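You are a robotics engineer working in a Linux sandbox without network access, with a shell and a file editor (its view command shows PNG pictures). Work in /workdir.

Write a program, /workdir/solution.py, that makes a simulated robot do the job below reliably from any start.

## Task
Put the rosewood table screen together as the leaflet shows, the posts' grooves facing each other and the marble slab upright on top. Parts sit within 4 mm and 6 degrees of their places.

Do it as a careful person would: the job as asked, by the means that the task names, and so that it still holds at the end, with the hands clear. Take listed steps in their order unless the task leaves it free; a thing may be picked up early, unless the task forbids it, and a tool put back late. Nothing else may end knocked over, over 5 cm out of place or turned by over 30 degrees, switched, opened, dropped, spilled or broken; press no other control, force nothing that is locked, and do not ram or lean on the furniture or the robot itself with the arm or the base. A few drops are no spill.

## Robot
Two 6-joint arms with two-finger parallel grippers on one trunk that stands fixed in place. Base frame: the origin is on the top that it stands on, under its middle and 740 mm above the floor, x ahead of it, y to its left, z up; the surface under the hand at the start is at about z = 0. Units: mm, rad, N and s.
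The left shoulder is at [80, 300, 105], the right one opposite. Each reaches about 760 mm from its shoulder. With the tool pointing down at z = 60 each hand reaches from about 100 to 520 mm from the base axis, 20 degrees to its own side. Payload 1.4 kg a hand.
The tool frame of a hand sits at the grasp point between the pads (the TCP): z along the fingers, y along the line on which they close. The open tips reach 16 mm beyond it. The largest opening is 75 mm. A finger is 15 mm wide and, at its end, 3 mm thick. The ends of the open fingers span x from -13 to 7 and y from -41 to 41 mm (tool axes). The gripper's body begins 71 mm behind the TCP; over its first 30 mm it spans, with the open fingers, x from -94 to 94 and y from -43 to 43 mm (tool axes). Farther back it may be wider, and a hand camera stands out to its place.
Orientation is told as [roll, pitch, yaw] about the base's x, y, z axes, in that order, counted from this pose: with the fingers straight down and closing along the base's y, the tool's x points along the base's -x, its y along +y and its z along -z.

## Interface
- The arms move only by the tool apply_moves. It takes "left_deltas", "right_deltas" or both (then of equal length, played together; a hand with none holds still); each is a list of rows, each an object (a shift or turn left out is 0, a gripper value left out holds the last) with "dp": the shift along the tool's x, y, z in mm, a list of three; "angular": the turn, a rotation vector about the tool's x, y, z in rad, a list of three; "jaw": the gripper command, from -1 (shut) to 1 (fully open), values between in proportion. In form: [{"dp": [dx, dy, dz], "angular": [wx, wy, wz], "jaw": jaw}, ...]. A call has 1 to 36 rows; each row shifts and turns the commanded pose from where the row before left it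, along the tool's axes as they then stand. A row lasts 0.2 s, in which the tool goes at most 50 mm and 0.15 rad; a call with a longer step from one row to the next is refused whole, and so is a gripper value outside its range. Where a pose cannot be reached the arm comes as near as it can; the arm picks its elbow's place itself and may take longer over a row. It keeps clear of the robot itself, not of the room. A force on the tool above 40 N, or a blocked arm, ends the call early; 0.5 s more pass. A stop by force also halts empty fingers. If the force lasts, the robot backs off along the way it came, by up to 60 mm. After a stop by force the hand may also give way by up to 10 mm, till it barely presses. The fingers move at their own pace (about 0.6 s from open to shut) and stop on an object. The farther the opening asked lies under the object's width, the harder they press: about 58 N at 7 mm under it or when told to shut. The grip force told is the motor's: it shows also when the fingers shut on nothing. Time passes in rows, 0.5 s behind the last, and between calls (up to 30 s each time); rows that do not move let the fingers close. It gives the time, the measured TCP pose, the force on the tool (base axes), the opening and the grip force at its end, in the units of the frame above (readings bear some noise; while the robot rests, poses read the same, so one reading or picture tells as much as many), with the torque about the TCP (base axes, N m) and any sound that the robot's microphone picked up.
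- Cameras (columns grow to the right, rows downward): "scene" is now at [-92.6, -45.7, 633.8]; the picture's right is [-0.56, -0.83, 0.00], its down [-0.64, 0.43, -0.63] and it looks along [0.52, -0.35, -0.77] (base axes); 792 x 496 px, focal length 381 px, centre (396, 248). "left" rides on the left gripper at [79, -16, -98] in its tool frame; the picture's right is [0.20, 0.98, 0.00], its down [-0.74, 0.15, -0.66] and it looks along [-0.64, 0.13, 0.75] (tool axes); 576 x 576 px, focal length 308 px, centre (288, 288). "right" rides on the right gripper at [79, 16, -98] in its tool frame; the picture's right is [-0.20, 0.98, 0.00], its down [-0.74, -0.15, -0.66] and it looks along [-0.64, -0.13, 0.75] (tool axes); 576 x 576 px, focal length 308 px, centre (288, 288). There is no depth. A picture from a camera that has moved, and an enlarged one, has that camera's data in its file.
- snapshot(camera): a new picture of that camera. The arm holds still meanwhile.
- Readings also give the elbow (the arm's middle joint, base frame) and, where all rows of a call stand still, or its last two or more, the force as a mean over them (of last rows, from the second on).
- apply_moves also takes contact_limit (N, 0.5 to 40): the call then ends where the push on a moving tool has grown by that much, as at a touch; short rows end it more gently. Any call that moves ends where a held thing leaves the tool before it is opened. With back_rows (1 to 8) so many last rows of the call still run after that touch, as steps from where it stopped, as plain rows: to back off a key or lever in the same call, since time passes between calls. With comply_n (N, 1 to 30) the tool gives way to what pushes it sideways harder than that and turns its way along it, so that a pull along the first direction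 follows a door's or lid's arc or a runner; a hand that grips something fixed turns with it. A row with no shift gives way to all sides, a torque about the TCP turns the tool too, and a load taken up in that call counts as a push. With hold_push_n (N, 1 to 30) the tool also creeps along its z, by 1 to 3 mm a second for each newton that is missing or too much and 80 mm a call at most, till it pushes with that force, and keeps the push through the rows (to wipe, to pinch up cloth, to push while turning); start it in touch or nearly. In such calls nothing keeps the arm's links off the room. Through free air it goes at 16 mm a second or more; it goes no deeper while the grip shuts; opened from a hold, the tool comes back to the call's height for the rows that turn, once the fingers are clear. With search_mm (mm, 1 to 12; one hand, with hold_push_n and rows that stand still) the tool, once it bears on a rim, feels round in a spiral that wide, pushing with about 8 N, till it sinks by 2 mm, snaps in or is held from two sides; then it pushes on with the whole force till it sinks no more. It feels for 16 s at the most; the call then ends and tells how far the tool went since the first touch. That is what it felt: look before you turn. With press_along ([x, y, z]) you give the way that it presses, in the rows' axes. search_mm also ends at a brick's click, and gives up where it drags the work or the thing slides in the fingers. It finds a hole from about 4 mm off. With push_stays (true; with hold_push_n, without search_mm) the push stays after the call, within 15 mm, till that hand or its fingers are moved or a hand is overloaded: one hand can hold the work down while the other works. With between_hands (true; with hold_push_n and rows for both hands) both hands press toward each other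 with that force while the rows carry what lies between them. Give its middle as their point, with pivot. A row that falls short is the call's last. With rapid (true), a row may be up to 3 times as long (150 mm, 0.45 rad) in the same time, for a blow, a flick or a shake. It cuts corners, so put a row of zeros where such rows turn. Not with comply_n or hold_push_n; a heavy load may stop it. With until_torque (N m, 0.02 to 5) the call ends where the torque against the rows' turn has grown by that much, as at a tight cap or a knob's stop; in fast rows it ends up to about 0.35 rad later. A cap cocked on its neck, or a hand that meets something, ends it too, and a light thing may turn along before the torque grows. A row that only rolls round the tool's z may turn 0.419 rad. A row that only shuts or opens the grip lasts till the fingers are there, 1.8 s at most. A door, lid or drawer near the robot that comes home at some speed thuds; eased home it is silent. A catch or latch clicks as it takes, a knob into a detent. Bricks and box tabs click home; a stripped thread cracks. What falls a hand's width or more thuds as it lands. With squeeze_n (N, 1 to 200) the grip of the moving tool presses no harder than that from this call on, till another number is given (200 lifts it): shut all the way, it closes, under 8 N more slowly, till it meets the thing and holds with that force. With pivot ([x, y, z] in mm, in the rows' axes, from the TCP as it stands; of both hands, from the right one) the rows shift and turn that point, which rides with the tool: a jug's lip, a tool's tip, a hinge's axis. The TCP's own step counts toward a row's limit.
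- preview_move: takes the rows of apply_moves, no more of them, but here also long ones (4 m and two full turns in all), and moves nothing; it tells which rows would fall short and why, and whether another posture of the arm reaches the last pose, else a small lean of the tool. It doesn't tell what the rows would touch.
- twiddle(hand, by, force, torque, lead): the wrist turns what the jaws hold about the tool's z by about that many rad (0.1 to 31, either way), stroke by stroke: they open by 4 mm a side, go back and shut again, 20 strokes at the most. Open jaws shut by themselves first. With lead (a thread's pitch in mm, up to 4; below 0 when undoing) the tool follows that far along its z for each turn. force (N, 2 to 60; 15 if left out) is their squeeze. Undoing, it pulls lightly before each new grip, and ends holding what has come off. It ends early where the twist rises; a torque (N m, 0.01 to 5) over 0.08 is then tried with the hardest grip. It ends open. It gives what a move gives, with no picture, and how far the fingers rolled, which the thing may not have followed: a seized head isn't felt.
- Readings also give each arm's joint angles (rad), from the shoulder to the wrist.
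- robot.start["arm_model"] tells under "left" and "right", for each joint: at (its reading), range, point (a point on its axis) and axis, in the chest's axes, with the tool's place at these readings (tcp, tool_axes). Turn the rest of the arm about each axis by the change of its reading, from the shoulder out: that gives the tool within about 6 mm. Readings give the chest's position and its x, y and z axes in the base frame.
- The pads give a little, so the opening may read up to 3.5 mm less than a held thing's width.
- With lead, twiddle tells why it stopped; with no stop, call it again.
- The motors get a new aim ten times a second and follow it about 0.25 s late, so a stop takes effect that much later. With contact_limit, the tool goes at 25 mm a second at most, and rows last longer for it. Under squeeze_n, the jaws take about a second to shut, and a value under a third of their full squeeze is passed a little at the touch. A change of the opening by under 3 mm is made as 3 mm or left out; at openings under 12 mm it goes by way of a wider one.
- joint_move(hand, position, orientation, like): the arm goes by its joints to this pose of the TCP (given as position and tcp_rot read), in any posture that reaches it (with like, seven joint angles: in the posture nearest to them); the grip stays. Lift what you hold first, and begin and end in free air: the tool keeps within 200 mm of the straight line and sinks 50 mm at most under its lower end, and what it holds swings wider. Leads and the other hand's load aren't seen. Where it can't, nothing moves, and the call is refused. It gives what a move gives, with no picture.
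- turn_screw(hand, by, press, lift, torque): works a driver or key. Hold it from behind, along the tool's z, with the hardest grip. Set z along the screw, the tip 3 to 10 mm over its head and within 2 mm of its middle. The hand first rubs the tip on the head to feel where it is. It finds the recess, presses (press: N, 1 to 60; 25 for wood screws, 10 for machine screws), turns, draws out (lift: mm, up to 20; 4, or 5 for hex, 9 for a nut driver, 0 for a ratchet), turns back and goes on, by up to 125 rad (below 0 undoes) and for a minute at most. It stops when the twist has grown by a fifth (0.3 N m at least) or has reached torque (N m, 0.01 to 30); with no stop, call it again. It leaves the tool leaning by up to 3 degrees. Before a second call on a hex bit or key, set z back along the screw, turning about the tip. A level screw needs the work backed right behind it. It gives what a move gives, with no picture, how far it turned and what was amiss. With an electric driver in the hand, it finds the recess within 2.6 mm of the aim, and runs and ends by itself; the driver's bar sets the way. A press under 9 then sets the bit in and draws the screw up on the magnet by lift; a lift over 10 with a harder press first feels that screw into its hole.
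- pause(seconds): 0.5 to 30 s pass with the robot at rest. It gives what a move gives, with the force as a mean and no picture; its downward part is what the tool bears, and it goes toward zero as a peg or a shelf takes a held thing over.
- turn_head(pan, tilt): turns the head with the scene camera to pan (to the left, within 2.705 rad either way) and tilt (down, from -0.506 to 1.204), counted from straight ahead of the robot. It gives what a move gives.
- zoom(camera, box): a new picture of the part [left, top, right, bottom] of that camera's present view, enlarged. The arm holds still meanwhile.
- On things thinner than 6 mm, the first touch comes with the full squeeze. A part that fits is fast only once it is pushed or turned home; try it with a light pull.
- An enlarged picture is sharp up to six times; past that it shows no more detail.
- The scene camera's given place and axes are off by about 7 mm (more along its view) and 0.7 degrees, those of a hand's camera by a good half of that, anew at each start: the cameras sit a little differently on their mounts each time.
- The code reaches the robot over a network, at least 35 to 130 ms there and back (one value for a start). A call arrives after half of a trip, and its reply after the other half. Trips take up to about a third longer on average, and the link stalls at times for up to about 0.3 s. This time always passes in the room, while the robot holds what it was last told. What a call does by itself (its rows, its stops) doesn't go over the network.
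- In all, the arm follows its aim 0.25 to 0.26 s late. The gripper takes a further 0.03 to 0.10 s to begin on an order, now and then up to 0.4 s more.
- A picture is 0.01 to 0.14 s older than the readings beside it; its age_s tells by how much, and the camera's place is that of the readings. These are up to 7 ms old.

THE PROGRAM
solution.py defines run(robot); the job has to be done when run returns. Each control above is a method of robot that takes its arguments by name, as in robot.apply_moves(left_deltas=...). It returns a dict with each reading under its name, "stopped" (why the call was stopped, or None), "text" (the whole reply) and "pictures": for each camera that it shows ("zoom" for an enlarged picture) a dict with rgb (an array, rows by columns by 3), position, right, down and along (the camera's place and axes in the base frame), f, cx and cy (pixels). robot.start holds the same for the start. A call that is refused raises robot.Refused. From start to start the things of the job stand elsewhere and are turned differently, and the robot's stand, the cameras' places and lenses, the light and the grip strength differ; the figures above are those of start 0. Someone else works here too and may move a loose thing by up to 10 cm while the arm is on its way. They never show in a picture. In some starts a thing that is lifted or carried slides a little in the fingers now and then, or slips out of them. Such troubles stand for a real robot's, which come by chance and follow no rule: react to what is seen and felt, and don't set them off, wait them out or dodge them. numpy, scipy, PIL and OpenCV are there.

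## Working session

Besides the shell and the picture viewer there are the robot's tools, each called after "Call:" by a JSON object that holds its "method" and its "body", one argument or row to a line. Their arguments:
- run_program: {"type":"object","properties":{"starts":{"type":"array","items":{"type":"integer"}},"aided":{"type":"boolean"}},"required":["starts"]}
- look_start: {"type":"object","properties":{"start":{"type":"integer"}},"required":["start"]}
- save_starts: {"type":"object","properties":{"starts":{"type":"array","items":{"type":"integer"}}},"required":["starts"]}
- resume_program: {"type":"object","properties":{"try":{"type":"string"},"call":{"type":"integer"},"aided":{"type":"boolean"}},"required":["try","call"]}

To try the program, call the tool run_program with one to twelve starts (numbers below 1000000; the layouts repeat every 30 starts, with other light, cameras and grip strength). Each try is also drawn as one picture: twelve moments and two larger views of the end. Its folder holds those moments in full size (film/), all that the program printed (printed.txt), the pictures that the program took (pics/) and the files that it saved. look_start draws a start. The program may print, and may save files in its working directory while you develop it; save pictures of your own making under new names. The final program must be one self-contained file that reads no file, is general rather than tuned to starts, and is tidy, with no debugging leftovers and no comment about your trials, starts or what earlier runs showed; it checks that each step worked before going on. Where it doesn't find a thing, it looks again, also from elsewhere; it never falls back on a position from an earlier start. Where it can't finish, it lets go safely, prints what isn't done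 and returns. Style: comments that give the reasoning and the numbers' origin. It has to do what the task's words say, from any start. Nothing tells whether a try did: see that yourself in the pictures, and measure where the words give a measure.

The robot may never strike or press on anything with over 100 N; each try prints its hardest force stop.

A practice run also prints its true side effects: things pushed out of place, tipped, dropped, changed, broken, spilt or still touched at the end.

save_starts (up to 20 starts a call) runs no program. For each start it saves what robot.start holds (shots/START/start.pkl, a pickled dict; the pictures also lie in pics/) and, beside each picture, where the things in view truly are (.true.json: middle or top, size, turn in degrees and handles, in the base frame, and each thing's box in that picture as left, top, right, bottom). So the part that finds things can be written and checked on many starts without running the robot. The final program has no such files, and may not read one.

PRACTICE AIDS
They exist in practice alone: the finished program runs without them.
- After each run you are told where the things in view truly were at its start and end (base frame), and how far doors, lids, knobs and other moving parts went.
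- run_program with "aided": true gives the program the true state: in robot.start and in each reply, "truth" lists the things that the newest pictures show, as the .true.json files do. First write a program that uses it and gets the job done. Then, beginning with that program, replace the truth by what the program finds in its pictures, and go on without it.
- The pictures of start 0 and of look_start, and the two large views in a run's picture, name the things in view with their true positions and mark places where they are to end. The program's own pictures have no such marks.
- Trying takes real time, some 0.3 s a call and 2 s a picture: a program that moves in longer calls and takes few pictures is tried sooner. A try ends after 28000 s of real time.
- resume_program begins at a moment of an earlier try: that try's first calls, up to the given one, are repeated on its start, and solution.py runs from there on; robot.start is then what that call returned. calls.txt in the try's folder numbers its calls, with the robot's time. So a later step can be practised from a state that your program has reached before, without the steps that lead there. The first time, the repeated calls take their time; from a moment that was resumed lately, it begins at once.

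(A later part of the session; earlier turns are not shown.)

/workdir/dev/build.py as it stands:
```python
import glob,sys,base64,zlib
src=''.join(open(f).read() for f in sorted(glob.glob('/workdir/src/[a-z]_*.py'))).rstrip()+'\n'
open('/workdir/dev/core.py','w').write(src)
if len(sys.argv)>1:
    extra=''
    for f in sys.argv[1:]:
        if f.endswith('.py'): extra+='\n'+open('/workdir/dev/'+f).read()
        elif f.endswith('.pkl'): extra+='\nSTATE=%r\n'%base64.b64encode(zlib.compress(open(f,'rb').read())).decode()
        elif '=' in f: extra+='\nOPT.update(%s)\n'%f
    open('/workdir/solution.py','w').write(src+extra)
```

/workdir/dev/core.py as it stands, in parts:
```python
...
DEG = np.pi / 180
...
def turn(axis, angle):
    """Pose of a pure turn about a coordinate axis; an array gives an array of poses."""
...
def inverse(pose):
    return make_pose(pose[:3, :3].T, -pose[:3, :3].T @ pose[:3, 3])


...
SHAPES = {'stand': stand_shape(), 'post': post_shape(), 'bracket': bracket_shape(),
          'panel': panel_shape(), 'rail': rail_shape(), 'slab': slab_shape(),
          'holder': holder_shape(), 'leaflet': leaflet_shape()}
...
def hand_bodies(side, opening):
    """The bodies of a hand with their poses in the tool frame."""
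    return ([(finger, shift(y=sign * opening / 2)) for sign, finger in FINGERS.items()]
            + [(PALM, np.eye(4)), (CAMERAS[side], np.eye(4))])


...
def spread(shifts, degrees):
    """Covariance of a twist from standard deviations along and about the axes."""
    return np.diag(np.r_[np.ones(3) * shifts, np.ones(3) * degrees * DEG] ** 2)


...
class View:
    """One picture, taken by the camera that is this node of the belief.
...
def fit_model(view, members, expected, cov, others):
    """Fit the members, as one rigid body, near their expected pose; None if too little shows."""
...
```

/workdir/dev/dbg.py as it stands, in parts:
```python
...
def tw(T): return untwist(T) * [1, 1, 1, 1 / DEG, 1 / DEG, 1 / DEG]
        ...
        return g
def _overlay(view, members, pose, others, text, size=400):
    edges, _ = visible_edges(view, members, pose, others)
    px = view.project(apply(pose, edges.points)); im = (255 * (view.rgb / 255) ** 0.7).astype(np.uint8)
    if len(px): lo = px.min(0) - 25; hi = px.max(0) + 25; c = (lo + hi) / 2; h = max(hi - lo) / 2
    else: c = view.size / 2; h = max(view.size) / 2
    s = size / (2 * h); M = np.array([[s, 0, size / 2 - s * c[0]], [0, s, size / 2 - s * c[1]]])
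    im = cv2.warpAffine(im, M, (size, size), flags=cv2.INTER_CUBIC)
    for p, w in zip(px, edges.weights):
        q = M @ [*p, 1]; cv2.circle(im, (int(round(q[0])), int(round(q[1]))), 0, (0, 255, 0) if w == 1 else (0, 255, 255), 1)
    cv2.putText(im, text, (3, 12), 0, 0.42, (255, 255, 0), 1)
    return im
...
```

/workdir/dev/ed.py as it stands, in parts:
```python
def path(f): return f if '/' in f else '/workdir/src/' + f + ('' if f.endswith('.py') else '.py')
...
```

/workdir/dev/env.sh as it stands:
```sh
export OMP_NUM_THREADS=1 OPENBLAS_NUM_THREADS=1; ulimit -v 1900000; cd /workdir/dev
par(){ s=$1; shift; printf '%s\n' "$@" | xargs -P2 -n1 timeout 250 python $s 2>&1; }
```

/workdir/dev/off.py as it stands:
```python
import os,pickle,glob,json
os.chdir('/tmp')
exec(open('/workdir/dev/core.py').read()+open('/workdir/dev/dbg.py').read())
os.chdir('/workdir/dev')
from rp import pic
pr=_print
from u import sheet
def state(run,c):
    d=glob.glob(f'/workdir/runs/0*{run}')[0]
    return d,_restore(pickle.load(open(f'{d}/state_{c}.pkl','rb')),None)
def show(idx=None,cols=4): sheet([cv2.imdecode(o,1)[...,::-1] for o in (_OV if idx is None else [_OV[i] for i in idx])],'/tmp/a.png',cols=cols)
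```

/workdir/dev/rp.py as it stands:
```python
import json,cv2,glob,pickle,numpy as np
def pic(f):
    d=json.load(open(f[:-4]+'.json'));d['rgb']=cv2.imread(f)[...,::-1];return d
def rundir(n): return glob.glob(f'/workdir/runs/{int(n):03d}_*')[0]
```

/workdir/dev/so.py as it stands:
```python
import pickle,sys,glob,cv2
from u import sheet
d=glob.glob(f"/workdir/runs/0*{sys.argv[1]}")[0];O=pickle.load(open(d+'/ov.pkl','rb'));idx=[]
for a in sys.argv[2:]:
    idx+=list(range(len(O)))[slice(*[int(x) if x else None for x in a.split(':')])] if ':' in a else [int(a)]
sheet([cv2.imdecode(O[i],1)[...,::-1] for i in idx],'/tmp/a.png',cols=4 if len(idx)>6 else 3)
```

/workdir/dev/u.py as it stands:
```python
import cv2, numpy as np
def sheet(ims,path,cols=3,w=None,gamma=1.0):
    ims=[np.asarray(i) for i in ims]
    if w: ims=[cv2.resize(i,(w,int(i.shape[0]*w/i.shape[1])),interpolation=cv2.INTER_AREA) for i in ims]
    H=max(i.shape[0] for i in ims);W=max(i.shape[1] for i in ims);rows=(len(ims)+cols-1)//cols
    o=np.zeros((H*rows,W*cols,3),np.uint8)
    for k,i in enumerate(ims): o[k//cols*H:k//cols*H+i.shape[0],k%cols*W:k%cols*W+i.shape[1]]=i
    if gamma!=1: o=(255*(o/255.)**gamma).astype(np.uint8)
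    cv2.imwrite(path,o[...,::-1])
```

Call:
{"method": "run_program", "body": {
  "starts": [32,36,12,15,7]
}}

```text
start 32: the program ran to its end; ended at 519 s after 394 calls; force stops 0; side effects: none; picture: runs/023_start32/film.png
truly, at the start (base frame, mm): screen stand middle [247.0, -188.0, 14.0], turned -143.0 degrees; grooved post middle [194.0, -400.0, 9.0], turned 89.0 degrees; grooved post middle [252.0, -411.0, 9.0], turned 99.0 degrees; carved bracket middle [140.0, 107.0, 46.0], turned 174.0 degrees; carved bracket middle [136.0, 67.0, 46.0], turned 174.0 degrees; carved bracket middle [132.0, 28.0, 46.0], turned 174.0 degrees; carved bracket middle [128.0, -12.0, 46.0], turned 174.0 degrees; carved panel middle [182.0, 43.0, 25.0], turned -96.0 degrees; cross rail middle [347.0, -389.0, 8.0], turned -125.0 degrees; marble slab middle [228.0, 38.0, 89.0], turned -96.0 degrees; large cap block middle [363.0, 360.0, 18.0], turned -82.0 degrees; small block middle [328.0, 275.0, 11.0], turned 10.0 degrees; small block middle [338.0, 210.0, 11.0], turned -76.0 degrees; leaflet middle [511.0, -197.0, 133.0], turned -89.0 degrees; small block middle [256.0, 307.0, 11.0], turned -87.0 degrees; small block middle [256.0, 239.0, 11.0], turned -99.0 degrees
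truly, at the end (base frame, mm): screen stand middle [294.0, -224.0, 14.0], turned 168.0 degrees; grooved post middle [371.0, -240.0, 82.0], turned 168.0 degrees; grooved post middle [218.0, -207.0, 82.0], turned -12.0 degrees; carved bracket middle [141.0, 108.0, 46.0], turned 174.0 degrees; carved bracket middle [136.0, 68.0, 46.0], turned 174.0 degrees; carved bracket middle [132.0, 28.0, 46.0], turned 174.0 degrees; carved bracket middle [191.0, -74.0, 15.0], turned 162.0 degrees; carved panel middle [182.0, 43.0, 25.0], turned -96.0 degrees; cross rail middle [347.0, -389.0, 8.0], turned -125.0 degrees; marble slab middle [228.0, 38.0, 89.0], turned -96.0 degrees; small block middle [256.0, 307.0, 11.0], turned -87.0 degrees; small block middle [328.0, 275.0, 11.0], turned 10.0 degrees; small block middle [256.0, 239.0, 11.0], turned -99.0 degrees; large cap block middle [363.0, 360.0, 18.0], turned -82.0 degrees; small block middle [256.0, 375.0, 11.0], turned -6.0 degrees; small block middle [188.0, 307.0, 11.0], turned 5.0 degrees
c203 Trouble: the bracket1 is not where it was.
c266 Trouble: not found: bracket1.
c327 Trouble: not found: bracket1.
c391 Trouble: not found: bracket1.
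EXC SystemError('max troubles')
sdr> sdr> p1r** p2r p2r b1r>
end calls 394 pics 169 real 521s sim 519s

start 36: the program ran to its end; ended at 179 s after 121 calls; force stops 0; side effects: none; picture: runs/023_start36/film.png
truly, at the start (base frame, mm): screen stand middle [257.0, -329.0, 14.0], turned -94.0 degrees; grooved post middle [117.0, -469.0, 9.0], turned 63.0 degrees; grooved post middle [192.0, -515.0, 9.0], turned 86.0 degrees; carved bracket middle [327.0, -24.0, 46.0], turned 172.0 degrees; carved bracket middle [321.0, -64.0, 46.0], turned 172.0 degrees; carved bracket middle [315.0, -103.0, 46.0], turned 172.0 degrees; carved bracket middle [309.0, -143.0, 46.0], turned 172.0 degrees; carved panel middle [365.0, -90.0, 25.0], turned -98.0 degrees; cross rail middle [539.0, -577.0, 8.0], turned 39.0 degrees; marble slab middle [411.0, -97.0, 89.0], turned -98.0 degrees; large cap block middle [413.0, 260.0, 18.0], turned -82.0 degrees; small block middle [306.0, 275.0, 11.0], turned -6.0 degrees; column plinth middle [328.0, 400.0, 69.0], turned -90.0 degrees; small block middle [378.0, 175.0, 11.0], turned 10.0 degrees; small block middle [306.0, 207.0, 11.0], turned -87.0 degrees; leaflet middle [571.0, -257.0, 133.0], turned -90.0 degrees
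truly, at the end (base frame, mm): screen stand middle [324.0, -380.0, 14.0], turned -165.0 degrees; grooved post middle [113.0, -466.0, 9.0], turned 62.0 degrees; grooved post middle [192.0, -515.0, 9.0], turned 86.0 degrees; carved bracket middle [327.0, -24.0, 46.0], turned 172.0 degrees; carved bracket middle [321.0, -64.0, 46.0], turned 172.0 degrees; carved bracket middle [315.0, -103.0, 46.0], turned 172.0 degrees; carved bracket middle [309.0, -143.0, 46.0], turned 172.0 degrees; carved panel middle [365.0, -90.0, 25.0], turned -98.0 degrees; cross rail middle [539.0, -577.0, 8.0], turned 39.0 degrees; marble slab middle [411.0, -97.0, 89.0], turned -98.0 degrees; column plinth middle [328.0, 400.0, 69.0], turned -90.0 degrees; small block middle [306.0, 275.0, 11.0], turned -6.0 degrees; small block middle [306.0, 207.0, 11.0], turned -87.0 degrees; small block middle [238.0, 207.0, 11.0], turned 5.0 degrees; large cap block middle [413.0, 260.0, 18.0], turned -82.0 degrees; small block middle [378.0, 175.0, 11.0], turned 10.0 degrees
c97 Trouble: the post2 is not where it was.
c106 Trouble: the post2 is not where it was.
c121 Trouble: the post2 had to be put back.
c121 Trouble: a pose is out of reach of the right arm.
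c121 Trouble: a pose is out of reach of the right arm.
c121 Trouble: a pose is out of reach of the right arm.
c121 Trouble: a pose is out of reach of the right arm.
c121 Trouble: a pose is out of reach of the right arm.
c121 Trouble: a pose is out of reach of the right arm.
c121 Trouble: a pose is out of reach of the right arm.
c121 Trouble: a pose is out of reach of the right arm.
c121 Trouble: a pose is out of reach of the right arm.
c121 Trouble: a pose is out of reach of the right arm.
c121 Trouble: a pose is out of reach of the right arm.
c121 Trouble: a pose is out of reach of the right arm.
c121 Not done: post1, post2, bracket1, bracket2, bracket3, bracket4, panel, rail, slab.
sdr> sdr> p2r
end calls 121 pics 46 real 190s sim 179s

start 12: the program ran to its end; ended at 974 s after 558 calls; force stops 0; side effects: none; picture: runs/023_start12/film.png
truly, at the start (base frame, mm): screen stand middle [270.0, -301.0, 14.0], turned -59.0 degrees; grooved post middle [91.0, -466.0, 9.0], turned 80.0 degrees; grooved post middle [322.0, -556.0, 9.0], turned 85.0 degrees; carved bracket middle [160.0, 7.0, 46.0], turned 178.0 degrees; carved bracket middle [158.0, -33.0, 46.0], turned 178.0 degrees; carved bracket middle [157.0, -73.0, 46.0], turned 178.0 degrees; carved bracket middle [155.0, -113.0, 46.0], turned 178.0 degrees; carved panel middle [206.0, -55.0, 25.0], turned -92.0 degrees; cross rail middle [415.0, -354.0, 8.0], turned -98.0 degrees; marble slab middle [251.0, -56.0, 89.0], turned -92.0 degrees; large cap block middle [413.0, 260.0, 18.0], turned -82.0 degrees; small block middle [306.0, 275.0, 11.0], turned -6.0 degrees; column plinth middle [328.0, 400.0, 69.0], turned -90.0 degrees; small block middle [378.0, 175.0, 11.0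], turned 10.0 degrees; small block middle [306.0, 207.0, 11.0], turned -87.0 degrees; small block middle [238.0, 275.0, 11.0], turned -83.0 degrees
truly, at the end (base frame, mm): screen stand middle [384.0, -155.0, 58.0], turned 64.0 degrees; grooved post middle [410.0, -256.0, 33.0], turned 63.0 degrees; grooved post middle [477.0, -112.0, 34.0], turned -115.0 degrees; carved bracket middle [452.0, -344.0, 4.0], turned -14.0 degrees; carved bracket middle [627.0, -162.0, 4.0], turned 97.0 degrees; carved panel middle [207.0, -55.0, 25.0], turned -92.0 degrees; cross rail middle [415.0, -354.0, 8.0], turned -98.0 degrees; marble slab middle [253.0, -56.0, 89.0], turned -92.0 degrees; column plinth middle [328.0, 400.0, 69.0], turned -90.0 degrees; small block middle [306.0, 275.0, 11.0], turned -6.0 degrees; small block middle [238.0, 275.0, 11.0], turned -83.0 degrees; small block middle [306.0, 207.0, 11.0], turned -87.0 degrees; small block middle [238.0, 207.0, 11.0], turned 5.0 degrees; large cap block middle [413.0, 260.0, 18.0], turned -82.0 degrees; small block middle [378.0, 175.0, 11.0], turned 10.0 degrees; small block middle [306.0, 139.0, 11.0], turned -99.0 degrees
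c114 Trouble: the post2 is not where it was.
c119 Trouble: the post2 is not where it was.
c134 Trouble: the post2 had to be put back.
c153 Trouble: the post2 is not where it was.
c257 The post2 does not go home.
c279 Trouble: a pose is out of reach of the right arm.
c428 The bracket4 does not go home.
c525 The panel does not go home.
c531 Trouble: the panel is not where it was.
c554 Trouble: the panel had to be put back.
EXC SystemError('max troubles')
sdr> sdr> p2r p2r p1r* p2r******** p2r* b3r b2r* b4r******* b1r** plr*******
end calls 558 pics 172 real 1092s sim 974s

start 15: the program ran to its end; ended at 444 s after 258 calls; force stops 0; side effects: none; picture: runs/023_start15/film.png
truly, at the start (base frame, mm): screen stand middle [98.0, -145.0, 14.0], turned -15.0 degrees; grooved post middle [172.0, -324.0, 9.0], turned 92.0 degrees; grooved post middle [299.0, -407.0, 9.0], turned 72.0 degrees; carved bracket middle [102.0, 104.0, 46.0], turned -165.0 degrees; carved bracket middle [113.0, 65.0, 46.0], turned -165.0 degrees; carved bracket middle [123.0, 26.0, 46.0], turned -165.0 degrees; carved bracket middle [133.0, -12.0, 46.0], turned -165.0 degrees; carved panel middle [164.0, 58.0, 25.0], turned -75.0 degrees; cross rail middle [300.0, -141.0, 8.0], turned -69.0 degrees; marble slab middle [209.0, 70.0, 89.0], turned -75.0 degrees; small block middle [338.0, 260.0, 11.0], turned -76.0 degrees; small block middle [328.0, 325.0, 11.0], turned 10.0 degrees; large cap block middle [363.0, 410.0, 18.0], turned -82.0 degrees; leaflet middle [538.0, -214.0, 133.0], turned -92.0 degrees; small block middle [256.0, 289.0, 11.0], turned -99.0 degrees; small block middle [256.0, 357.0, 11.0], turned -87.0 degrees
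truly, at the end (base frame, mm): screen stand middle [245.0, -97.0, 14.0], turned -164.0 degrees; grooved post middle [320.0, -76.0, 82.0], turned -164.0 degrees; grooved post middle [170.0, -118.0, 82.0], turned 16.0 degrees; carved bracket middle [103.0, 104.0, 46.0], turned -165.0 degrees; carved bracket middle [113.0, 65.0, 46.0], turned -165.0 degrees; carved bracket middle [123.0, 27.0, 46.0], turned -165.0 degrees; carved bracket middle [133.0, -12.0, 46.0], turned -168.0 degrees; carved panel middle [164.0, 58.0, 25.0], turned -75.0 degrees; cross rail middle [313.0, -188.0, 8.0], turned -46.0 degrees; marble slab middle [209.0, 70.0, 89.0], turned -75.0 degrees; slotted holder middle [161.0, 57.0, 11.0], turned -75.0 degrees; small block middle [188.0, 289.0, 11.0], turned -102.0 degrees; leaflet middle [538.0, -214.0, 133.0], turned -92.0 degrees; small block middle [256.0, 289.0, 11.0], turned -99.0 degrees; small block middle [338.0, 260.0, 11.0], turned -76.0 degrees; small block middle [188.0, 357.0, 11.0], turned 5.0 degrees
c233 Trouble: the left arm finds no free way.
c234 Trouble: the left arm finds no free way.
c253 The bracket1 does not go home.
c253 Trouble: the bracket1 can be put nowhere.
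c256 Trouble: the left arm finds no free way.
c257 Trouble: the left arm finds no free way.
c258 Trouble: the left arm finds no free way.
c258 Trouble: a pose is out of reach of the left arm.
c258 Trouble: a pose is out of reach of the left arm.
c258 Trouble: a pose is out of reach of the left arm.
c258 Trouble: a pose is out of reach of the left arm.
c258 Trouble: a pose is out of reach of the left arm.
c258 Trouble: a pose is out of reach of the left arm.
c258 Trouble: a pose is out of reach of the left arm.
c258 Trouble: a pose is out of reach of the left arm.
c258 Trouble: a pose is out of reach of the left arm.
c258 Not done: bracket1, bracket2, bracket3, bracket4, panel, rail, slab.
sdr> rlr> sdr> p2r*** p1r p1r* b1l> b1l>******
end calls 258 pics 71 real 483s sim 444s

start 7: the program ran to its end; ended at 1125 s after 743 calls; force stops 0; side effects: none; picture: runs/023_start7/film.png
truly, at the start (base frame, mm): screen stand middle [276.0, -239.0, 14.0], turned 75.0 degrees; grooved post middle [172.0, -434.0, 9.0], turned 95.0 degrees; grooved post middle [274.0, -437.0, 9.0], turned 78.0 degrees; carved bracket middle [146.0, 56.0, 46.0], turned -163.0 degrees; carved bracket middle [157.0, 17.0, 46.0], turned -163.0 degrees; carved bracket middle [169.0, -21.0, 46.0], turned -163.0 degrees; carved bracket middle [180.0, -59.0, 46.0], turned -163.0 degrees; carved panel middle [209.0, 12.0, 25.0], turned -73.0 degrees; cross rail middle [376.0, -465.0, 8.0], turned 63.0 degrees; marble slab middle [253.0, 25.0, 89.0], turned -73.0 degrees; small block middle [378.0, 275.0, 11.0], turned 10.0 degrees; large cap block middle [413.0, 360.0, 18.0], turned -82.0 degrees; small block middle [388.0, 210.0, 11.0], turned -76.0 degrees; small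 block middle [306.0, 307.0, 11.0], turned -87.0 degrees; small block middle [306.0, 239.0, 11.0], turned -99.0 degrees; small block middle [306.0, 375.0, 11.0], turned -6.0 degrees
truly, at the end (base frame, mm): screen stand middle [360.0, -238.0, 14.0], turned -14.0 degrees; grooved post middle [284.0, -219.0, 82.0], turned -14.0 degrees; grooved post middle [436.0, -257.0, 82.0], turned 166.0 degrees; carved bracket middle [442.0, -228.0, 53.0], turned 76.0 degrees; carved bracket middle [277.0, -248.0, 53.0], turned -104.0 degrees; carved bracket middle [291.0, -191.0, 53.0], turned 76.0 degrees; carved bracket middle [428.0, -285.0, 53.0], turned -104.0 degrees; cross rail middle [361.0, -238.0, 74.0], turned 166.0 degrees; marble slab middle [253.0, 28.0, 89.0], turned -73.0 degrees; small block middle [306.0, 307.0, 11.0], turned -87.0 degrees; small block middle [238.0, 307.0, 11.0], turned 5.0 degrees; small block middle [306.0, 239.0, 11.0], turned -99.0 degrees; small block middle [238.0, 239.0, 11.0], turned -102.0 degrees; small block middle [306.0, 375.0, 11.0], turned -6.0 degrees; small block middle [238.0, 375.0, 11.0], turned -83.0 degrees; small block middle [378.0, 275.0, 11.0], turned 10.0 degrees
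c84 Trouble: the right arm was stopped in row 9 (right hand): the held thing left the tool; the commanded pose is now the measured one.
c390 Trouble: the right arm was stopped in row 7 (right hand): the held thing left the tool; the commanded pose is now the measured one.
c589 The slab does not go home.
c622 The slab does not go home.
c648 Trouble: the slab had to be put back.
c685 The slab does not go home.
c712 The slab does not go home.
c740 Trouble: the slab had to be put back.
EXC SystemError('max troubles')
sdr> sdr> sdr> p1r* p2r* p2r b1r b2r> b2r b3r> b3r b4r> b4r> b4r plr rlr sbr************ sbr************
end calls 743 pics 217 real 1301s sim 1124s
```

```bash
cd /workdir/dev; . ./env.sh; grep -h credit ../runs/023_*/log.txt | awk '{print $3,$5,$7}' | sort | awk '{k=$1;sub(/[0-9]/,"",k);a[k]=a[k]" "$2"/"$3} END{for(k in a)print k":"a[k]}' | cut -c1-900; ./lg 23_start36 80 121 | cut -c1-150 | head -64
```

```text
stand: 0.59/0.93 0.59/0.93 0.71/0.96 0.71/0.96 0.74/0.94 0.74/0.94 0.78/0.95 0.78/0.95 0.79/0.94 0.79/0.94 0.79/0.96 0.79/0.96
rail: 0.25/0.40 0.26/0.41 0.33/0.00 0.35/0.48 0.41/-0.35 0.48/0.55 0.49/0.91 0.52/0.47 0.54/0.69 0.60/0.95 0.68/0.96 0.79/0.84 0.84/0.97
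leaflet: 0.69/0.28 0.70/0.24 0.80/0.22 0.82/0.23 0.84/0.27 0.02/-0.00 0.03/-0.03 0.10/0.10 0.12/0.10 0.13/0.02 0.13/0.08 0.14/0.10 0.15/0.08 0.15/0.12 0.17/0.16 0.19/0.12 0.23/0.04 0.37/0.28 0.53/0.33 0.53/0.34 0.54/0.34 0.61/0.13 0.64/0.13 0.64/0.14 0.74/0.21 0.75/0.23
holder: 0.10/0.25 0.19/0.41 0.19/0.59 0.29/0.71 0.33/0.76 0.52/0.85 0.52/0.97 0.52/0.97 0.58/0.94 0.66/0.99
bracket: 0.07/0.00 0.08/0.00 0.08/1.00 0.09/0.00 0.09/0.00 0.10/0.47 0.10/1.00 0.11/1.00 0.12/0.23 0.13/0.36 0.13/0.47 0.14/0.00 0.14/0.00 0.14/0.00 0.14/0.19 0.15/0.08 0.16/0.49 0.17/-0.08 0.17/0.00 0.17/0.23 0.17/0.40 0.17/0.59 0.18/0.00 0.18/0.32 0.18/0.35 0.18/0.41 0.19/0.00 0.19/0.37 0.19/0.38 0.19/0.42 0.19/0.44 0.19/0.47 0.19/0.49 0.20/0.09 0.20/0.23 0.20/0.46 0.20/0.68 0.21/-0.33 0.21/0.24 0.21/0.37 0.21/0.46 0.21/0.47 0.22/0.09 0.22/0.40 0.22/0.40 0.23/-0.25 0.23/-0.28 0.23/0.00 0.23/0.31 0.23/0.59 0.24/-0.25 0.24/0.21 0.24/0.26 0.24/0.47 0.24/0.64 0.25/-0.06 0.26/0.50 0.27/0.00 0.28/-0.05 0.28/0.12 0.12/0.42 0.15/1.00 0.19/1.00 0.20/1.00 0.22/0.64 0.23/0.22 0.24/0.43 0.25/0.62 0.26/0.42 0.52/1.00
post: 0.03/0.00 0.03/0.00 0.03/0.00 0.04/0.00 0.05/0.00 0.06/0.00 0.06/0.00 0.06/0.00 0.06/0.28 0.07/-0.00 0.08/-0.00 0.08/0.00 0.08/0.00 0.08/0.00 0.08/0.00 0.08/0.24 0.09/-0.00 0.09/0.00 0.09/0.00 0.10/-0.01 0.10/-0.01 0.11/0.00 0.11/0.46 0.16/0.45 0.16/0.46 0.17/0.44 0.17/0.46 0.18/-0.02 0.18/0.00 0.18/0.45 0.19/0.46 0.21/0.19 0.21/0.19 0.25/-0.02 0.25/0.78 0.27/-0.30 0.27/0.46 0.30/-0.34 0.32/0.77 0.35/0.68 0.41/0.79 0.43/0.84 0.51/0.96 0.55/0.92 0.57/0.79 0.63/0.77 0.64/0.88 0.64/0.91 0.68/0.95 0.70/0.90 0.09/0.41 0.10/0.48 0.11/0.00 0.12/0.00 0.12/0.37 0.13/0.19 0.14/0.21 0.14/0.48 0.15/-0.15 0.15/0.45 0.16/0.47 0.17/0.00 0.20/-0.07 0.20/0.74 0.21/0.45 0.21/0.76 0.24/0.28 0.24/0.41 0.24/0.72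 0.25/0.76 0.33/0.76 0.34/0.74 0.43/0.80 0.46/0.75 0.50/0.85 0.56/0.83 0.58/0.80 0.59/0.90 0.63/0.96 0.65/0.92 0.66/0.87 0.69/0.86 0.71/0.95 0.74/0.96
[80] jaw 33.6 -> 33.8
[81] line to [318.4 -380. 44. ] miss [0.2 -1.5 1.2] F [0.5 -0.3 -1.5] w 33.8
[82] line to [318.4 -380. 64. ] miss [0.8 -1.1 0.8] F [0.1 0.9 -1.2] w 33.8
[83] fit 36 c83 r stand True 0.60/0.60 sh0.68 f 363 [0.3 0.2 0.6 0.1 -0.2 -0.2]
[83] ## c83 144s plan(9s) post2:r -> post1 tilt 63 drop 0
[84] jaw 36 -> 36.7
[88] fit 37 c88 r post2 True 0.78/0.79 sh0.69 f 584 [0.5 -0.5 -0.9 0.1 -0.1 0. ]
[89] line to [116.2 -464.4 51.8] miss [-0.4 -0.3 0.2] F [-0.3 0. 0.7] w 36.7
[90] fit 38 c90 r post2 True 0.72/0.75 sh0.76 f 550 [0.2 -0.4 -0.9 0.3 -0.1 -0. ]
[91] line to [117. -464.2 41.8] miss [0.4 -0.1 0.7] F [-0.3 -0.7 2.2] w 36.7
[91] settled [0.4 -0.1 0.7] rot [-0.1 -0.3 -0.3] F [-0.3 -0.7 2.2]
[92] line to [117. -464.2 29.8] miss [-0.6 -0.8 0.2] F [-0.6 0.7 1.4] w 36.7
[93] jaw 0.0 -> 19.2
[94] line to [117.8 -462.2 61.1] miss [-0.4 -1.1 0.5] F [-0.5 -0.1 -2.2] w 19.2
[95] line to [117.8 -462.2 69.1] miss [-0.5 -1.6 -0.1] F [-0.1 -1.1 -1.7] w 19.2
[96] fit 39 c96 r post2 False 0.26/0.28 sh0.55 f 437 [-0.6 -0.3 -0.1 -0.1 0.5 0.6]
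[97] ## c97 Trouble: the post2 is not where it was.
[98] line to [119.7 -456.3 76.3] miss [0.9 -1.6 -1. ] F [-0.7 -1.3 0.2] w 19.2
[102] fit 40 c102 r post2 False 0.19/0.28 sh0.65 f 308 [-8.4 1.8 -0.8 -0.5 -1.8 -4.4]
[102] fit 41 c102 r stand True 0.66/0.66 sh0.38 f 308 [-0. -0.5 -0.7 -0.1 0.1 0. ]
[103] fit 42 c103 s post2 True 0.35/0.44 sh0.13 f 1801 [0.5 -2.2 0.8 -0.4 -5.1 5.3]
[104] line to [375.8 -365.3 108.6] miss [-0.1 -0.7 0.4] F [-0.8 -1.2 0.9] w 19.2
[105] fit 43 c105 r post2 False 0.22/0.38 sh0.60 f 308 [-15.2 3.2 -2.8 0.4 15.8 -4.6]
[105] fit 44 c105 r stand True 0.65/0.64 sh0.47 f 308 [0.3 0.5 0.1 0. -0. 0.2]
[106] fit 45 c106 s post2 None 0.36/0.36 sh0.11 f 1791 [0.3 0.6 -0.4 0.3 -0.3 -0.1]
[106] ## c106 Trouble: the post2 is not where it was.
[107] line to [376.2 -365.1 116.8] miss [0.8 -0. 1.4] F [-0.3 -1.2 -2.2] w 19.2
[111] fit 46 c111 r post2 True 0.28/0.54 sh0.57 f 467 [4. -1.7 3. 0.7 -0.6 8.4]
[112] line to [116.7 -461.8 59.2] miss [1.8 -1. 0.5] F [-0.9 1.3 -0.3] w 19.2
[113] fit 47 c113 r post2 True 0.49/0.47 sh0.59 f 469 [-0.2 0.1 -0. 0.1 0.1 0.9]
[114] line to [116.7 -461.8 38.3] miss [1.3 -1.7 -0.1] F [-0.3 -0.7 0.1] w 19.2
[115] line to [116.7 -461.8 38.3] miss [-0.8 1.5 -0.8] F [0.5 0.3 0.1] w 19.2
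[115] settled [-0.6 1.5 -0.7] rot [-0.2 0.1 -0.1] F [0.5 0.3 0.1]
[116] line to [116.7 -461.8 27.8] miss [-0.4 0.1 -2.3] F [0.1 -0.3 1.6] w 19.2
[117] line to [117. -461.9 30. ] miss [-0.4 0.1 -0.2] F [-1. 0.1 -0.6] w 19.2
[118] jaw 36 -> 36.2
[119] line to [117. -461.9 50. ] miss [-0.5 0.5 1. ] F [0. 0. -1.6] w 36.2
[120] line to [117. -461.9 70. ] miss [-1.3 2.5 2.7] F [-0.4 -2.4 -0.5] w 36.2
[121] fit 48 c121 r post2 True 0.43/0.43 sh0.68 f 500 [-0.4 0.5 -0.5 -0.6 -0.1 0. ]
[121] ## c121 Trouble: the post2 had to be put back.
[121] ## c121 Trouble: a pose is out of reach of the right arm.
[121] ## c121 Trouble: a pose is out of reach of the right arm.
[121] ## c121 Trouble: a pose is out of reach of the right arm.
[121] ## c121 Trouble: a pose is out of reach of the right arm.
[121] ## c121 Trouble: a pose is out of reach of the right arm.
[121] ## c121 Trouble: a pose is out of reach of the right arm.
[121] ## c121 Trouble: a pose is out of reach of the right arm.
[121] ## c121 Trouble: a pose is out of reach of the right arm.
[121] ## c121 Trouble: a pose is out of reach of the right arm.
[121] ## c121 Trouble: a pose is out of reach of the right arm.
[121] ## c121 Trouble: a pose is out of reach of the right arm.
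[121] ## c121 Trouble: a pose is out of reach of the right arm.
[121] ## c121 Not done: post1, post2, bracket1, bracket2, bracket3, bracket4, panel, rail, slab.
[121] ## sdr> sdr> p2r
[121] ## end calls 121 pics 46 real 190s sim 179s
```

```bash
cd /workdir/dev; . ./env.sh; ./lg 23_start12 100 154 "line to|jaw" | cut -c1-130 | head -40; python so.py 23_start36 38 39 43 46 47 48; cp /tmp/a.png /tmp/b.png
```

```text
[100] fit 45 c100 r post2 True 0.78/0.78 sh0.78 f 564 [1.1 0.7 -1.3 0.1 -0.2 -0.1]
[102] fit 46 c102 r post2 True 0.76/0.76 sh0.80 f 525 [0.2 0. 0.3 -0. -0.1 -0. ]
[103] settled [-0.1 -0.8 -0.3] rot [0. -0.2 0.2] F [0.3 0.5 0.2]
[108] fit 47 c108 r post2 True 0.34/0.45 sh0.64 f 414 [-4.3 1. -1. -1.2 -5.7 -4.4]
[113] fit 48 c113 r post2 False 0.23/0.30 sh0.64 f 308 [-2.8 0.5 -2.4 -1. -3.5 -3. ]
[113] fit 49 c113 r stand True 0.71/0.70 sh0.33 f 308 [-0.4 1. 0.1 0.1 0.1 -0.1]
[114] ## c114 Trouble: the post2 is not where it was.
[118] fit 50 c118 r post2 False 0.22/0.30 sh0.64 f 308 [-4.1 0.6 -3.2 -0.6 0.1 -2.7]
[118] fit 51 c118 r stand True 0.70/0.69 sh0.32 f 308 [-0.3 0.2 0.2 -0. 0. -0.1]
[119] ## c119 Trouble: the post2 is not where it was.
[125] fit 52 c125 r post2 True 0.34/0.43 sh0.64 f 453 [0.6 0.1 -0.9 -1. -6.1 -3.1]
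[127] fit 53 c127 r post2 True 0.36/0.45 sh0.64 f 459 [1.4 0. -0.5 -1.3 -9.6 -3.1]
[128] settled [-0. -1.5 -1. ] rot [-0.2 -0.3 0.2] F [0. 0.6 0.3]
[134] fit 54 c134 r post2 True 0.35/0.36 sh0.97 f 516 [1.5 -8. 1.9 -4.6 -1.1 0.1]
[134] ## c134 Trouble: the post2 had to be put back.
[137] ## take stock
[140] fit 55 c140 s holder True 0.53/0.53 sh0.76 f 1209 [0.4 -1.5 0. -0. -0. -0.2]
[143] fit 56 c143 s stand True 0.75/0.74 sh0.22 f 1862 [0.7 -0.8 -0.1 -0.1 -0. -0.1]
[144] fit 57 c144 s rail True 0.73/0.70 sh0.93 f 1991 [0.1 0.1 -0.4 0. 0. 0.3]
[145] fit 58 c145 s post1 True 0.59/0.61 sh0.43 f 2002 [-0.3 0.1 -1.7 -0.2 -0. 0. ]
[146] ## c146 235s plan(8s) post2:r -> post2 tilt 72 drop 0
[150] fit 59 c150 r post2 True 0.33/0.32 sh0.91 f 516 [-0.4 -0.2 0.5 -0.1 0. 0. ]
[152] fit 60 c152 r post2 False 0.23/0.21 sh1.00 f 477 [-0.5 0.7 0.8 -0. 0. -0.1]
[153] ## c153 Trouble: the post2 is not where it was.
```

View /tmp/b.png

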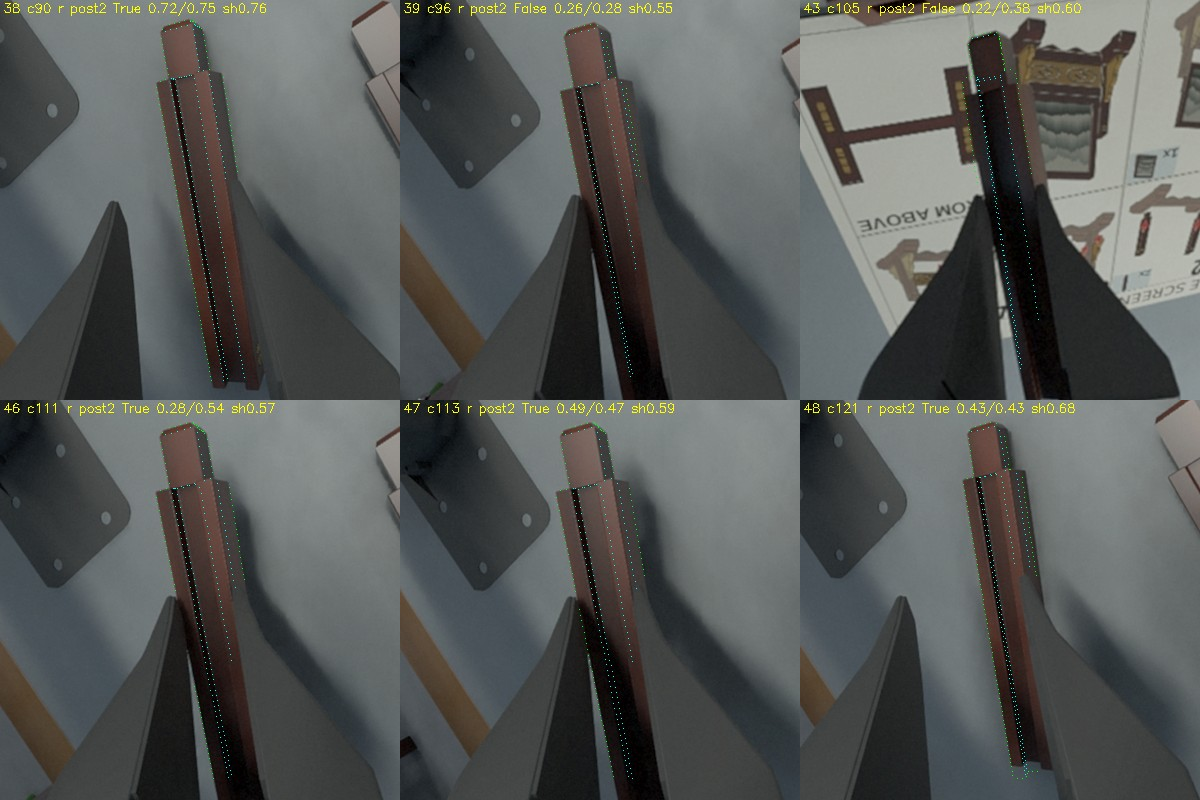

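```bash
cd /workdir/dev; . ./env.sh; cat ../src/d_belief.py | sed -n 1,175p
```

```text
# ---------------------------------------------------------------------------------------------
# What is believed: where things are, and how the robot's readings err
# ---------------------------------------------------------------------------------------------

# A joint's true angle is its reading plus these terms.  Each row gives the spread, in degrees,
# for the six joints; the sizes come from fitting the terms to many views of a thing at rest.
JOINT_TERMS = DEG * np.array([
    [0.6, 0.6, 0.8, 2.2, 1.8, 1.8],           # a fixed offset
    [0.0, 0.05, 0.08, 0.3, 0.3, 0.3],         # bending, per N m of the weight's torque
    [0.0, 0.15, 0.0, 0.15, 0.15, 0.1],        # play, taken up on the side of that torque
    [0.07, 0.05, 0.05, 0.07, 0.07, 0.15],     # play, taken up by the last motion
    [0.1, 0.1, 0.15, 0.25, 0.2, 0.15],        # per rad away from the working posture
    [0.1, 0.07, 0.09, 0.15, 0.12, 0.15]])     # the rest, which holds only near one posture
USUAL_BENDING = DEG * np.array([0, 0.04, 0.14, 0.45, 0, 0])
WORKING_POSTURE = np.array([0, 0.3, 1.6, 0.8, 0, 0])
REST_RANGE = 0.6       # rad of joint motion over which that rest is forgotten
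# Rough weights in N: (link, weight, place in the link's frame).
LINK_WEIGHTS = ((1, 13.7, (0, 0, 132)), (2, 9.8, (122, 0, 30)), (3, 4.4, (0, 0, -74)),
                (4, 3.9, (0, 0, -30)), (6, 5.9, (-39, 0, -81)))
NO_LOAD = (0.0, (0, 0, 0))    # weight of a held thing, and its place in the tool frame


def spread(shifts, degrees):
    """Covariance of a twist from standard deviations along and about the axes."""
    return np.diag(np.r_[np.ones(3) * shifts, np.ones(3) * degrees * DEG] ** 2)


def on_table(name, pose, millimetres, degrees):
    """Covariance, in its own frame, of a thing that can only shift and turn on the table."""
    into = adjoint(make_pose(pose[:3, :3].T, shape_of(name).centre))
    return into @ spread([millimetres, millimetres, 0.1], np.array([0.05, 0.05, degrees])) @ into.T


class Belief:
    """An error-state Kalman filter over a tree of frames.

    Cameras and things are nodes with a pose relative to a parent: the base (None), a hand, the
    head, the holder or the stand.  A hand's pose follows from its arm's base, the joint readings
    and the error terms above.  One fit of a thing in a picture corrects everything on the way between the two.
    """

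    def __init__(self):
        self.cov = np.zeros((0, 0))
        self.slots, self.parent, self.local = {}, {}, {}
        self.terms, self.joints, self.lag, self.opening, self.load = {}, {}, {}, {}, {}
        for side in SIDES:
            self.reset(side, np.diag(JOINT_TERMS.ravel() ** 2))
            self.terms[side] = np.zeros(JOINT_TERMS.shape)
            self.terms[side][1] = USUAL_BENDING
            self.lag[side], self.load[side] = np.zeros(6), NO_LOAD
            # An arm's base was found up to 17 mm and 1 degree from where the readings have it.
            self.put(f'{side} base', None, NOMINAL[side].base, spread([12, 12, 5], np.array([0.4, 0.8, 0.2])))

    def reset(self, name, cov):
        """Forget how the name's error was tied to the others, and give it this covariance."""
        if name not in self.slots:
            self.slots[name] = slice(len(self.cov), len(self.cov) + len(cov))
            self.cov = np.pad(self.cov, (0, len(cov)))
        slot = self.slots[name]
        self.cov[slot], self.cov[:, slot] = 0, 0
        self.cov[slot, slot] = cov

    def put(self, name, parent, pose, cov):
        self.parent[name], self.local[name] = parent, pose
        self.reset(name, cov)

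    def drop(self, name):
        for member in self.family(name):
            del self.parent[member], self.local[member]

    def loosen(self, name, cov):
        self.cov[self.slots[name], self.slots[name]] += cov

    def things(self):
        return [name for name in self.parent if kind_of(name) in SHAPES]

    def family(self, name):
        return [name] + [other for other in self.things() if self.parent[other] == name]

    def scene(self):
        """Poses in the base frame of all things that are not in a hand."""
        return {name: self.pose(name) for name in self.things() if self.parent[name] not in SIDES}

    def read_arm(self, side, joints, aimed, opening):
        """Take in new readings of an arm, and the joint angles that it was aimed at."""
        moved = np.linalg.norm(joints - self.joints.get(side, joints))
        keep = np.exp(-moved / REST_RANGE)
        rest = slice(self.slots[side].stop - 6, self.slots[side].stop)
        self.terms[side][-1] *= keep
        self.cov[rest] *= keep
        self.cov[:, rest] *= keep
        self.cov[rest, rest] += (1 - keep ** 2) * np.diag(JOINT_TERMS[-1] ** 2)
        self.joints[side], self.opening[side] = joints, opening
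        self.lag[side] = np.tanh(np.nan_to_num(aimed - joints) / 0.004)

    def torques(self, side, q):
        """N m with which the weights turn each joint at these readings."""
        links, torque = NOMINAL[side].links(q), np.zeros(6)
        for link, weight, place in (*LINK_WEIGHTS, (6, *self.load[side])):
            point = links[link][:3] @ [*place, 1]
            for joint in range(min(link + 1, 6)):
                arm, axis = point - links[joint][:3, 3], links[joint][:3, JOINT_AXES[joint]]
                torque[joint] += weight * (arm[0] * axis[1] - arm[1] * axis[0]) / 1000
        return torque

    def factors(self, side, q):
        """What each error term is multiplied by at these joint readings."""
        torque = self.torques(side, q)
        return np.array([np.ones(6), torque, np.tanh(torque / 0.04), self.lag[side],
                         q - WORKING_POSTURE, np.ones(6)])

    def linkage(self, side, near=WORKING_POSTURE):
        """The arm's true kinematics near a posture."""
        return Linkage(side, self.local[f'{side} base'], (self.terms[side] * self.factors(side, near)).sum(0))

    def frame(self, name):
        """Pose in the base frame, and its twist there for each error of the state."""
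        if name is None:
            return np.eye(4), np.zeros((6, len(self.cov)))
        if name in SIDES:
            q, rates = self.joints[name], self.frame(f'{name} base')[1]
            factors, links = self.factors(name, q), self.linkage(name, q).links(q)
            axes = np.array([adjoint(link)[:, 3 + axis] for link, axis in zip(links, JOINT_AXES)]).T
            rates[:, self.slots[name]] = np.hstack([axes * row for row in factors])
            return links[-1], rates
        pose, rates = self.frame(self.parent[name])
        pose = pose @ self.local[name]
        rates[:, self.slots[name]] = adjoint(pose)
        return pose, rates

    def pose(self, name):
        if name is None:
            return np.eye(4)
        if name in SIDES:
            return self.linkage(name, self.joints[name]).tool(self.joints[name])
        return self.pose(self.parent[name]) @ self.local[name]

    def relative(self, observer, name):
        """The name's pose as seen from the observer, and its own-frame twist for each error."""
        (near, near_rates), (far, far_rates) = self.frame(observer), self.frame(name)
        return inverse(near) @ far, adjoint(inverse(far)) @ (far_rates - near_rates)

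    def doubt(self, observer, name):
        """Covariance of that relative pose."""
        rates = self.relative(observer, name)[1]
        return rates @ self.cov @ rates.T

    def observe(self, observer, name, measured, information):
        """Iterated Kalman update with a measured relative pose and its information matrix."""
        applied = np.zeros(len(self.cov))
        for _ in range(3):
            pose, rates = self.relative(observer, name)
            linked = self.cov @ rates.T
            gain = linked @ np.linalg.solve(np.eye(6) + information @ rates @ linked, information)
            step = gain @ (untwist(inverse(pose) @ measured) + rates @ applied) - applied
            applied += step
            for node in self.parent:
                self.local[node] = self.local[node] @ twist(step[self.slots[node]])
            for side in SIDES:
                self.terms[side] += step[self.slots[side]].reshape(JOINT_TERMS.shape)
        self.cov -= gain @ linked.T
        self.cov = (self.cov + self.cov.T) / 2

    def bodies(self):
        """Name, body and pose of everything that can stand in a camera's way."""
        found = [(name, shape_of(name), self.pose(name)) for name in self.things()]
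        for side in SIDES:
            q = self.joints[side]
            found += [(side, *piece) for piece in self.linkage(side, q).bodies(q, self.opening[side])]
        return found + [('trunk', *piece) for piece in self.fixed_bodies()]

    def fixed_bodies(self):
        return [(TRUNK, np.eye(4))] + [(TURRET, self.local[f'{side} base']) for side in SIDES]
```

```bash
cd /workdir/dev; . ./env.sh; python build.py; ls ../runs/023_start36/pics | grep -E "^(09[0-7]|1[0-2])" | grep png | tr '\n' ' '; cat > c2.py <<'E'
from off import *
d=glob.glob('/workdir/runs/023_start36')[0];O=pickle.load(open(d+'/obs.pkl','rb'))
ims=[]
def hands(side,cam,w): return [(b,inverse(cam)@p,1.0) for b,p in hand_bodies(side,w)[:3]]
for o in O:
    if o['name']=='post2' and o['observer']=='right camera' and o['call'] in (90,111,113,121):
        f=glob.glob(f"{d}/pics/{o['call']:03d}_*.png")[0];v=View('r',pic(f));M=o['measured'];mem=[(SHAPES['post'],np.eye(4))]
        oth=hands('right',o['cam'],19 if o['parent'] else 36)
        best=[]
        for a in (-12,-6,0,6,12):
            F=fit_model(v,mem,M@turn(Z,a*DEG),spread(2,3),oth);best.append(F)
        F=max(best,key=lambda F:F.support)
        pr(o['call'],[round(b.support,2) for b in best],tw(inverse(M)@F.pose),'in tool',tw(o['cam']@F.pose), 'cam',tw(o['cam']))
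        ims.append(_overlay(v,mem,F.pose,oth,str(o['call'])))
sheet(ims,'/tmp/a.png',cols=4)
E
sed -i 's/^pr=_print/pr=_print; overlay=_overlay/' off.py; sed -i 's/_overlay/overlay/' c2.py; python c2.py
```

```text
096_zoom.png 102_zoom.png 105_zoom.png 112_zoom.png 113_zoom.png 119_right.png 120_zoom.png 122_right.png 123_zoom.png 129_zoom.png Traceback (most recent call last):
  File "/workdir/dev/c2.py", line 7, in <module>
    f=glob.glob(f"{d}/pics/{o['call']:03d}_*.png")[0];v=View('r',pic(f));M=o['measured'];mem=[(SHAPES['post'],np.eye(4))]
      ~~~~~~~~~~~~~~~~~~~~~~~~~~~~~~~~~~~~~~~~~~~~^^^
IndexError: list index out of range
```

```bash
cd /workdir/dev; . ./env.sh; cat >> off.py <<'E'
def picture(d,call):
    calls=[int(l.split()[0]) for l in open(d+'/calls.txt') if l.split()[0].isdigit() and l.split()[-1] in ('zoom','snapshot')]
    files=[f for f in sorted(glob.glob(d+'/pics/*.png'),key=lambda f:int(os.path.basename(f).split('_')[0])) if not os.path.basename(f).startswith('000')]
    assert len(calls)==len(files),(len(calls),len(files))
    return pic(files[calls.index(call)])
E
sed -i 's|f=glob.glob(f"{d}/pics/{o\[.call.\]:03d}_\*.png")\[0\];v=View(.r.,pic(f))|v=View("r",picture(d,o["call"]))|' c2.py; python c2.py
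```

```text
90 [np.float64(0.73), np.float64(0.74), np.float64(0.73), np.float64(0.72), np.float64(0.68)] [ 0.7 -0.2  0.1 -0.1 -0.5 -0.9] in tool [ 24.6   9.6  58.4 146.1 -18.3 -90.3] cam [ 84.3  19.  -98.8 -29.4 -36.3  96.5]
111 [np.float64(0.5), np.float64(0.57), np.float64(0.59), np.float64(0.62), np.float64(0.6)] [-2.5  0.8 -0.6 -0.5 -1.4  4.2] in tool [ 31.7   1.6  39.  147.  -16.8 -90.5] cam [ 84.1  19.  -98.6 -29.4 -36.3  96.5]
113 [np.float64(0.46), np.float64(0.49), np.float64(0.52), np.float64(0.52), np.float64(0.5)] [-2.7  0.8 -0.6 -0.5 -1.4  4.5] in tool [ 31.8   1.7  38.6 147.5 -16.6 -90.1] cam [ 84.1  19.  -98.6 -29.4 -36.3  96.5]
121 [np.float64(0.32), np.float64(0.4), np.float64(0.61), np.float64(0.68), np.float64(0.66)] [-3.7 -0.  -0.7 -0.5 -1.5 11.5] in tool [ 16.6  14.8  71.2 142.8 -24.1 -88.5] cam [ 84.1  19.  -98.6 -29.4 -36.3  96.6]
```

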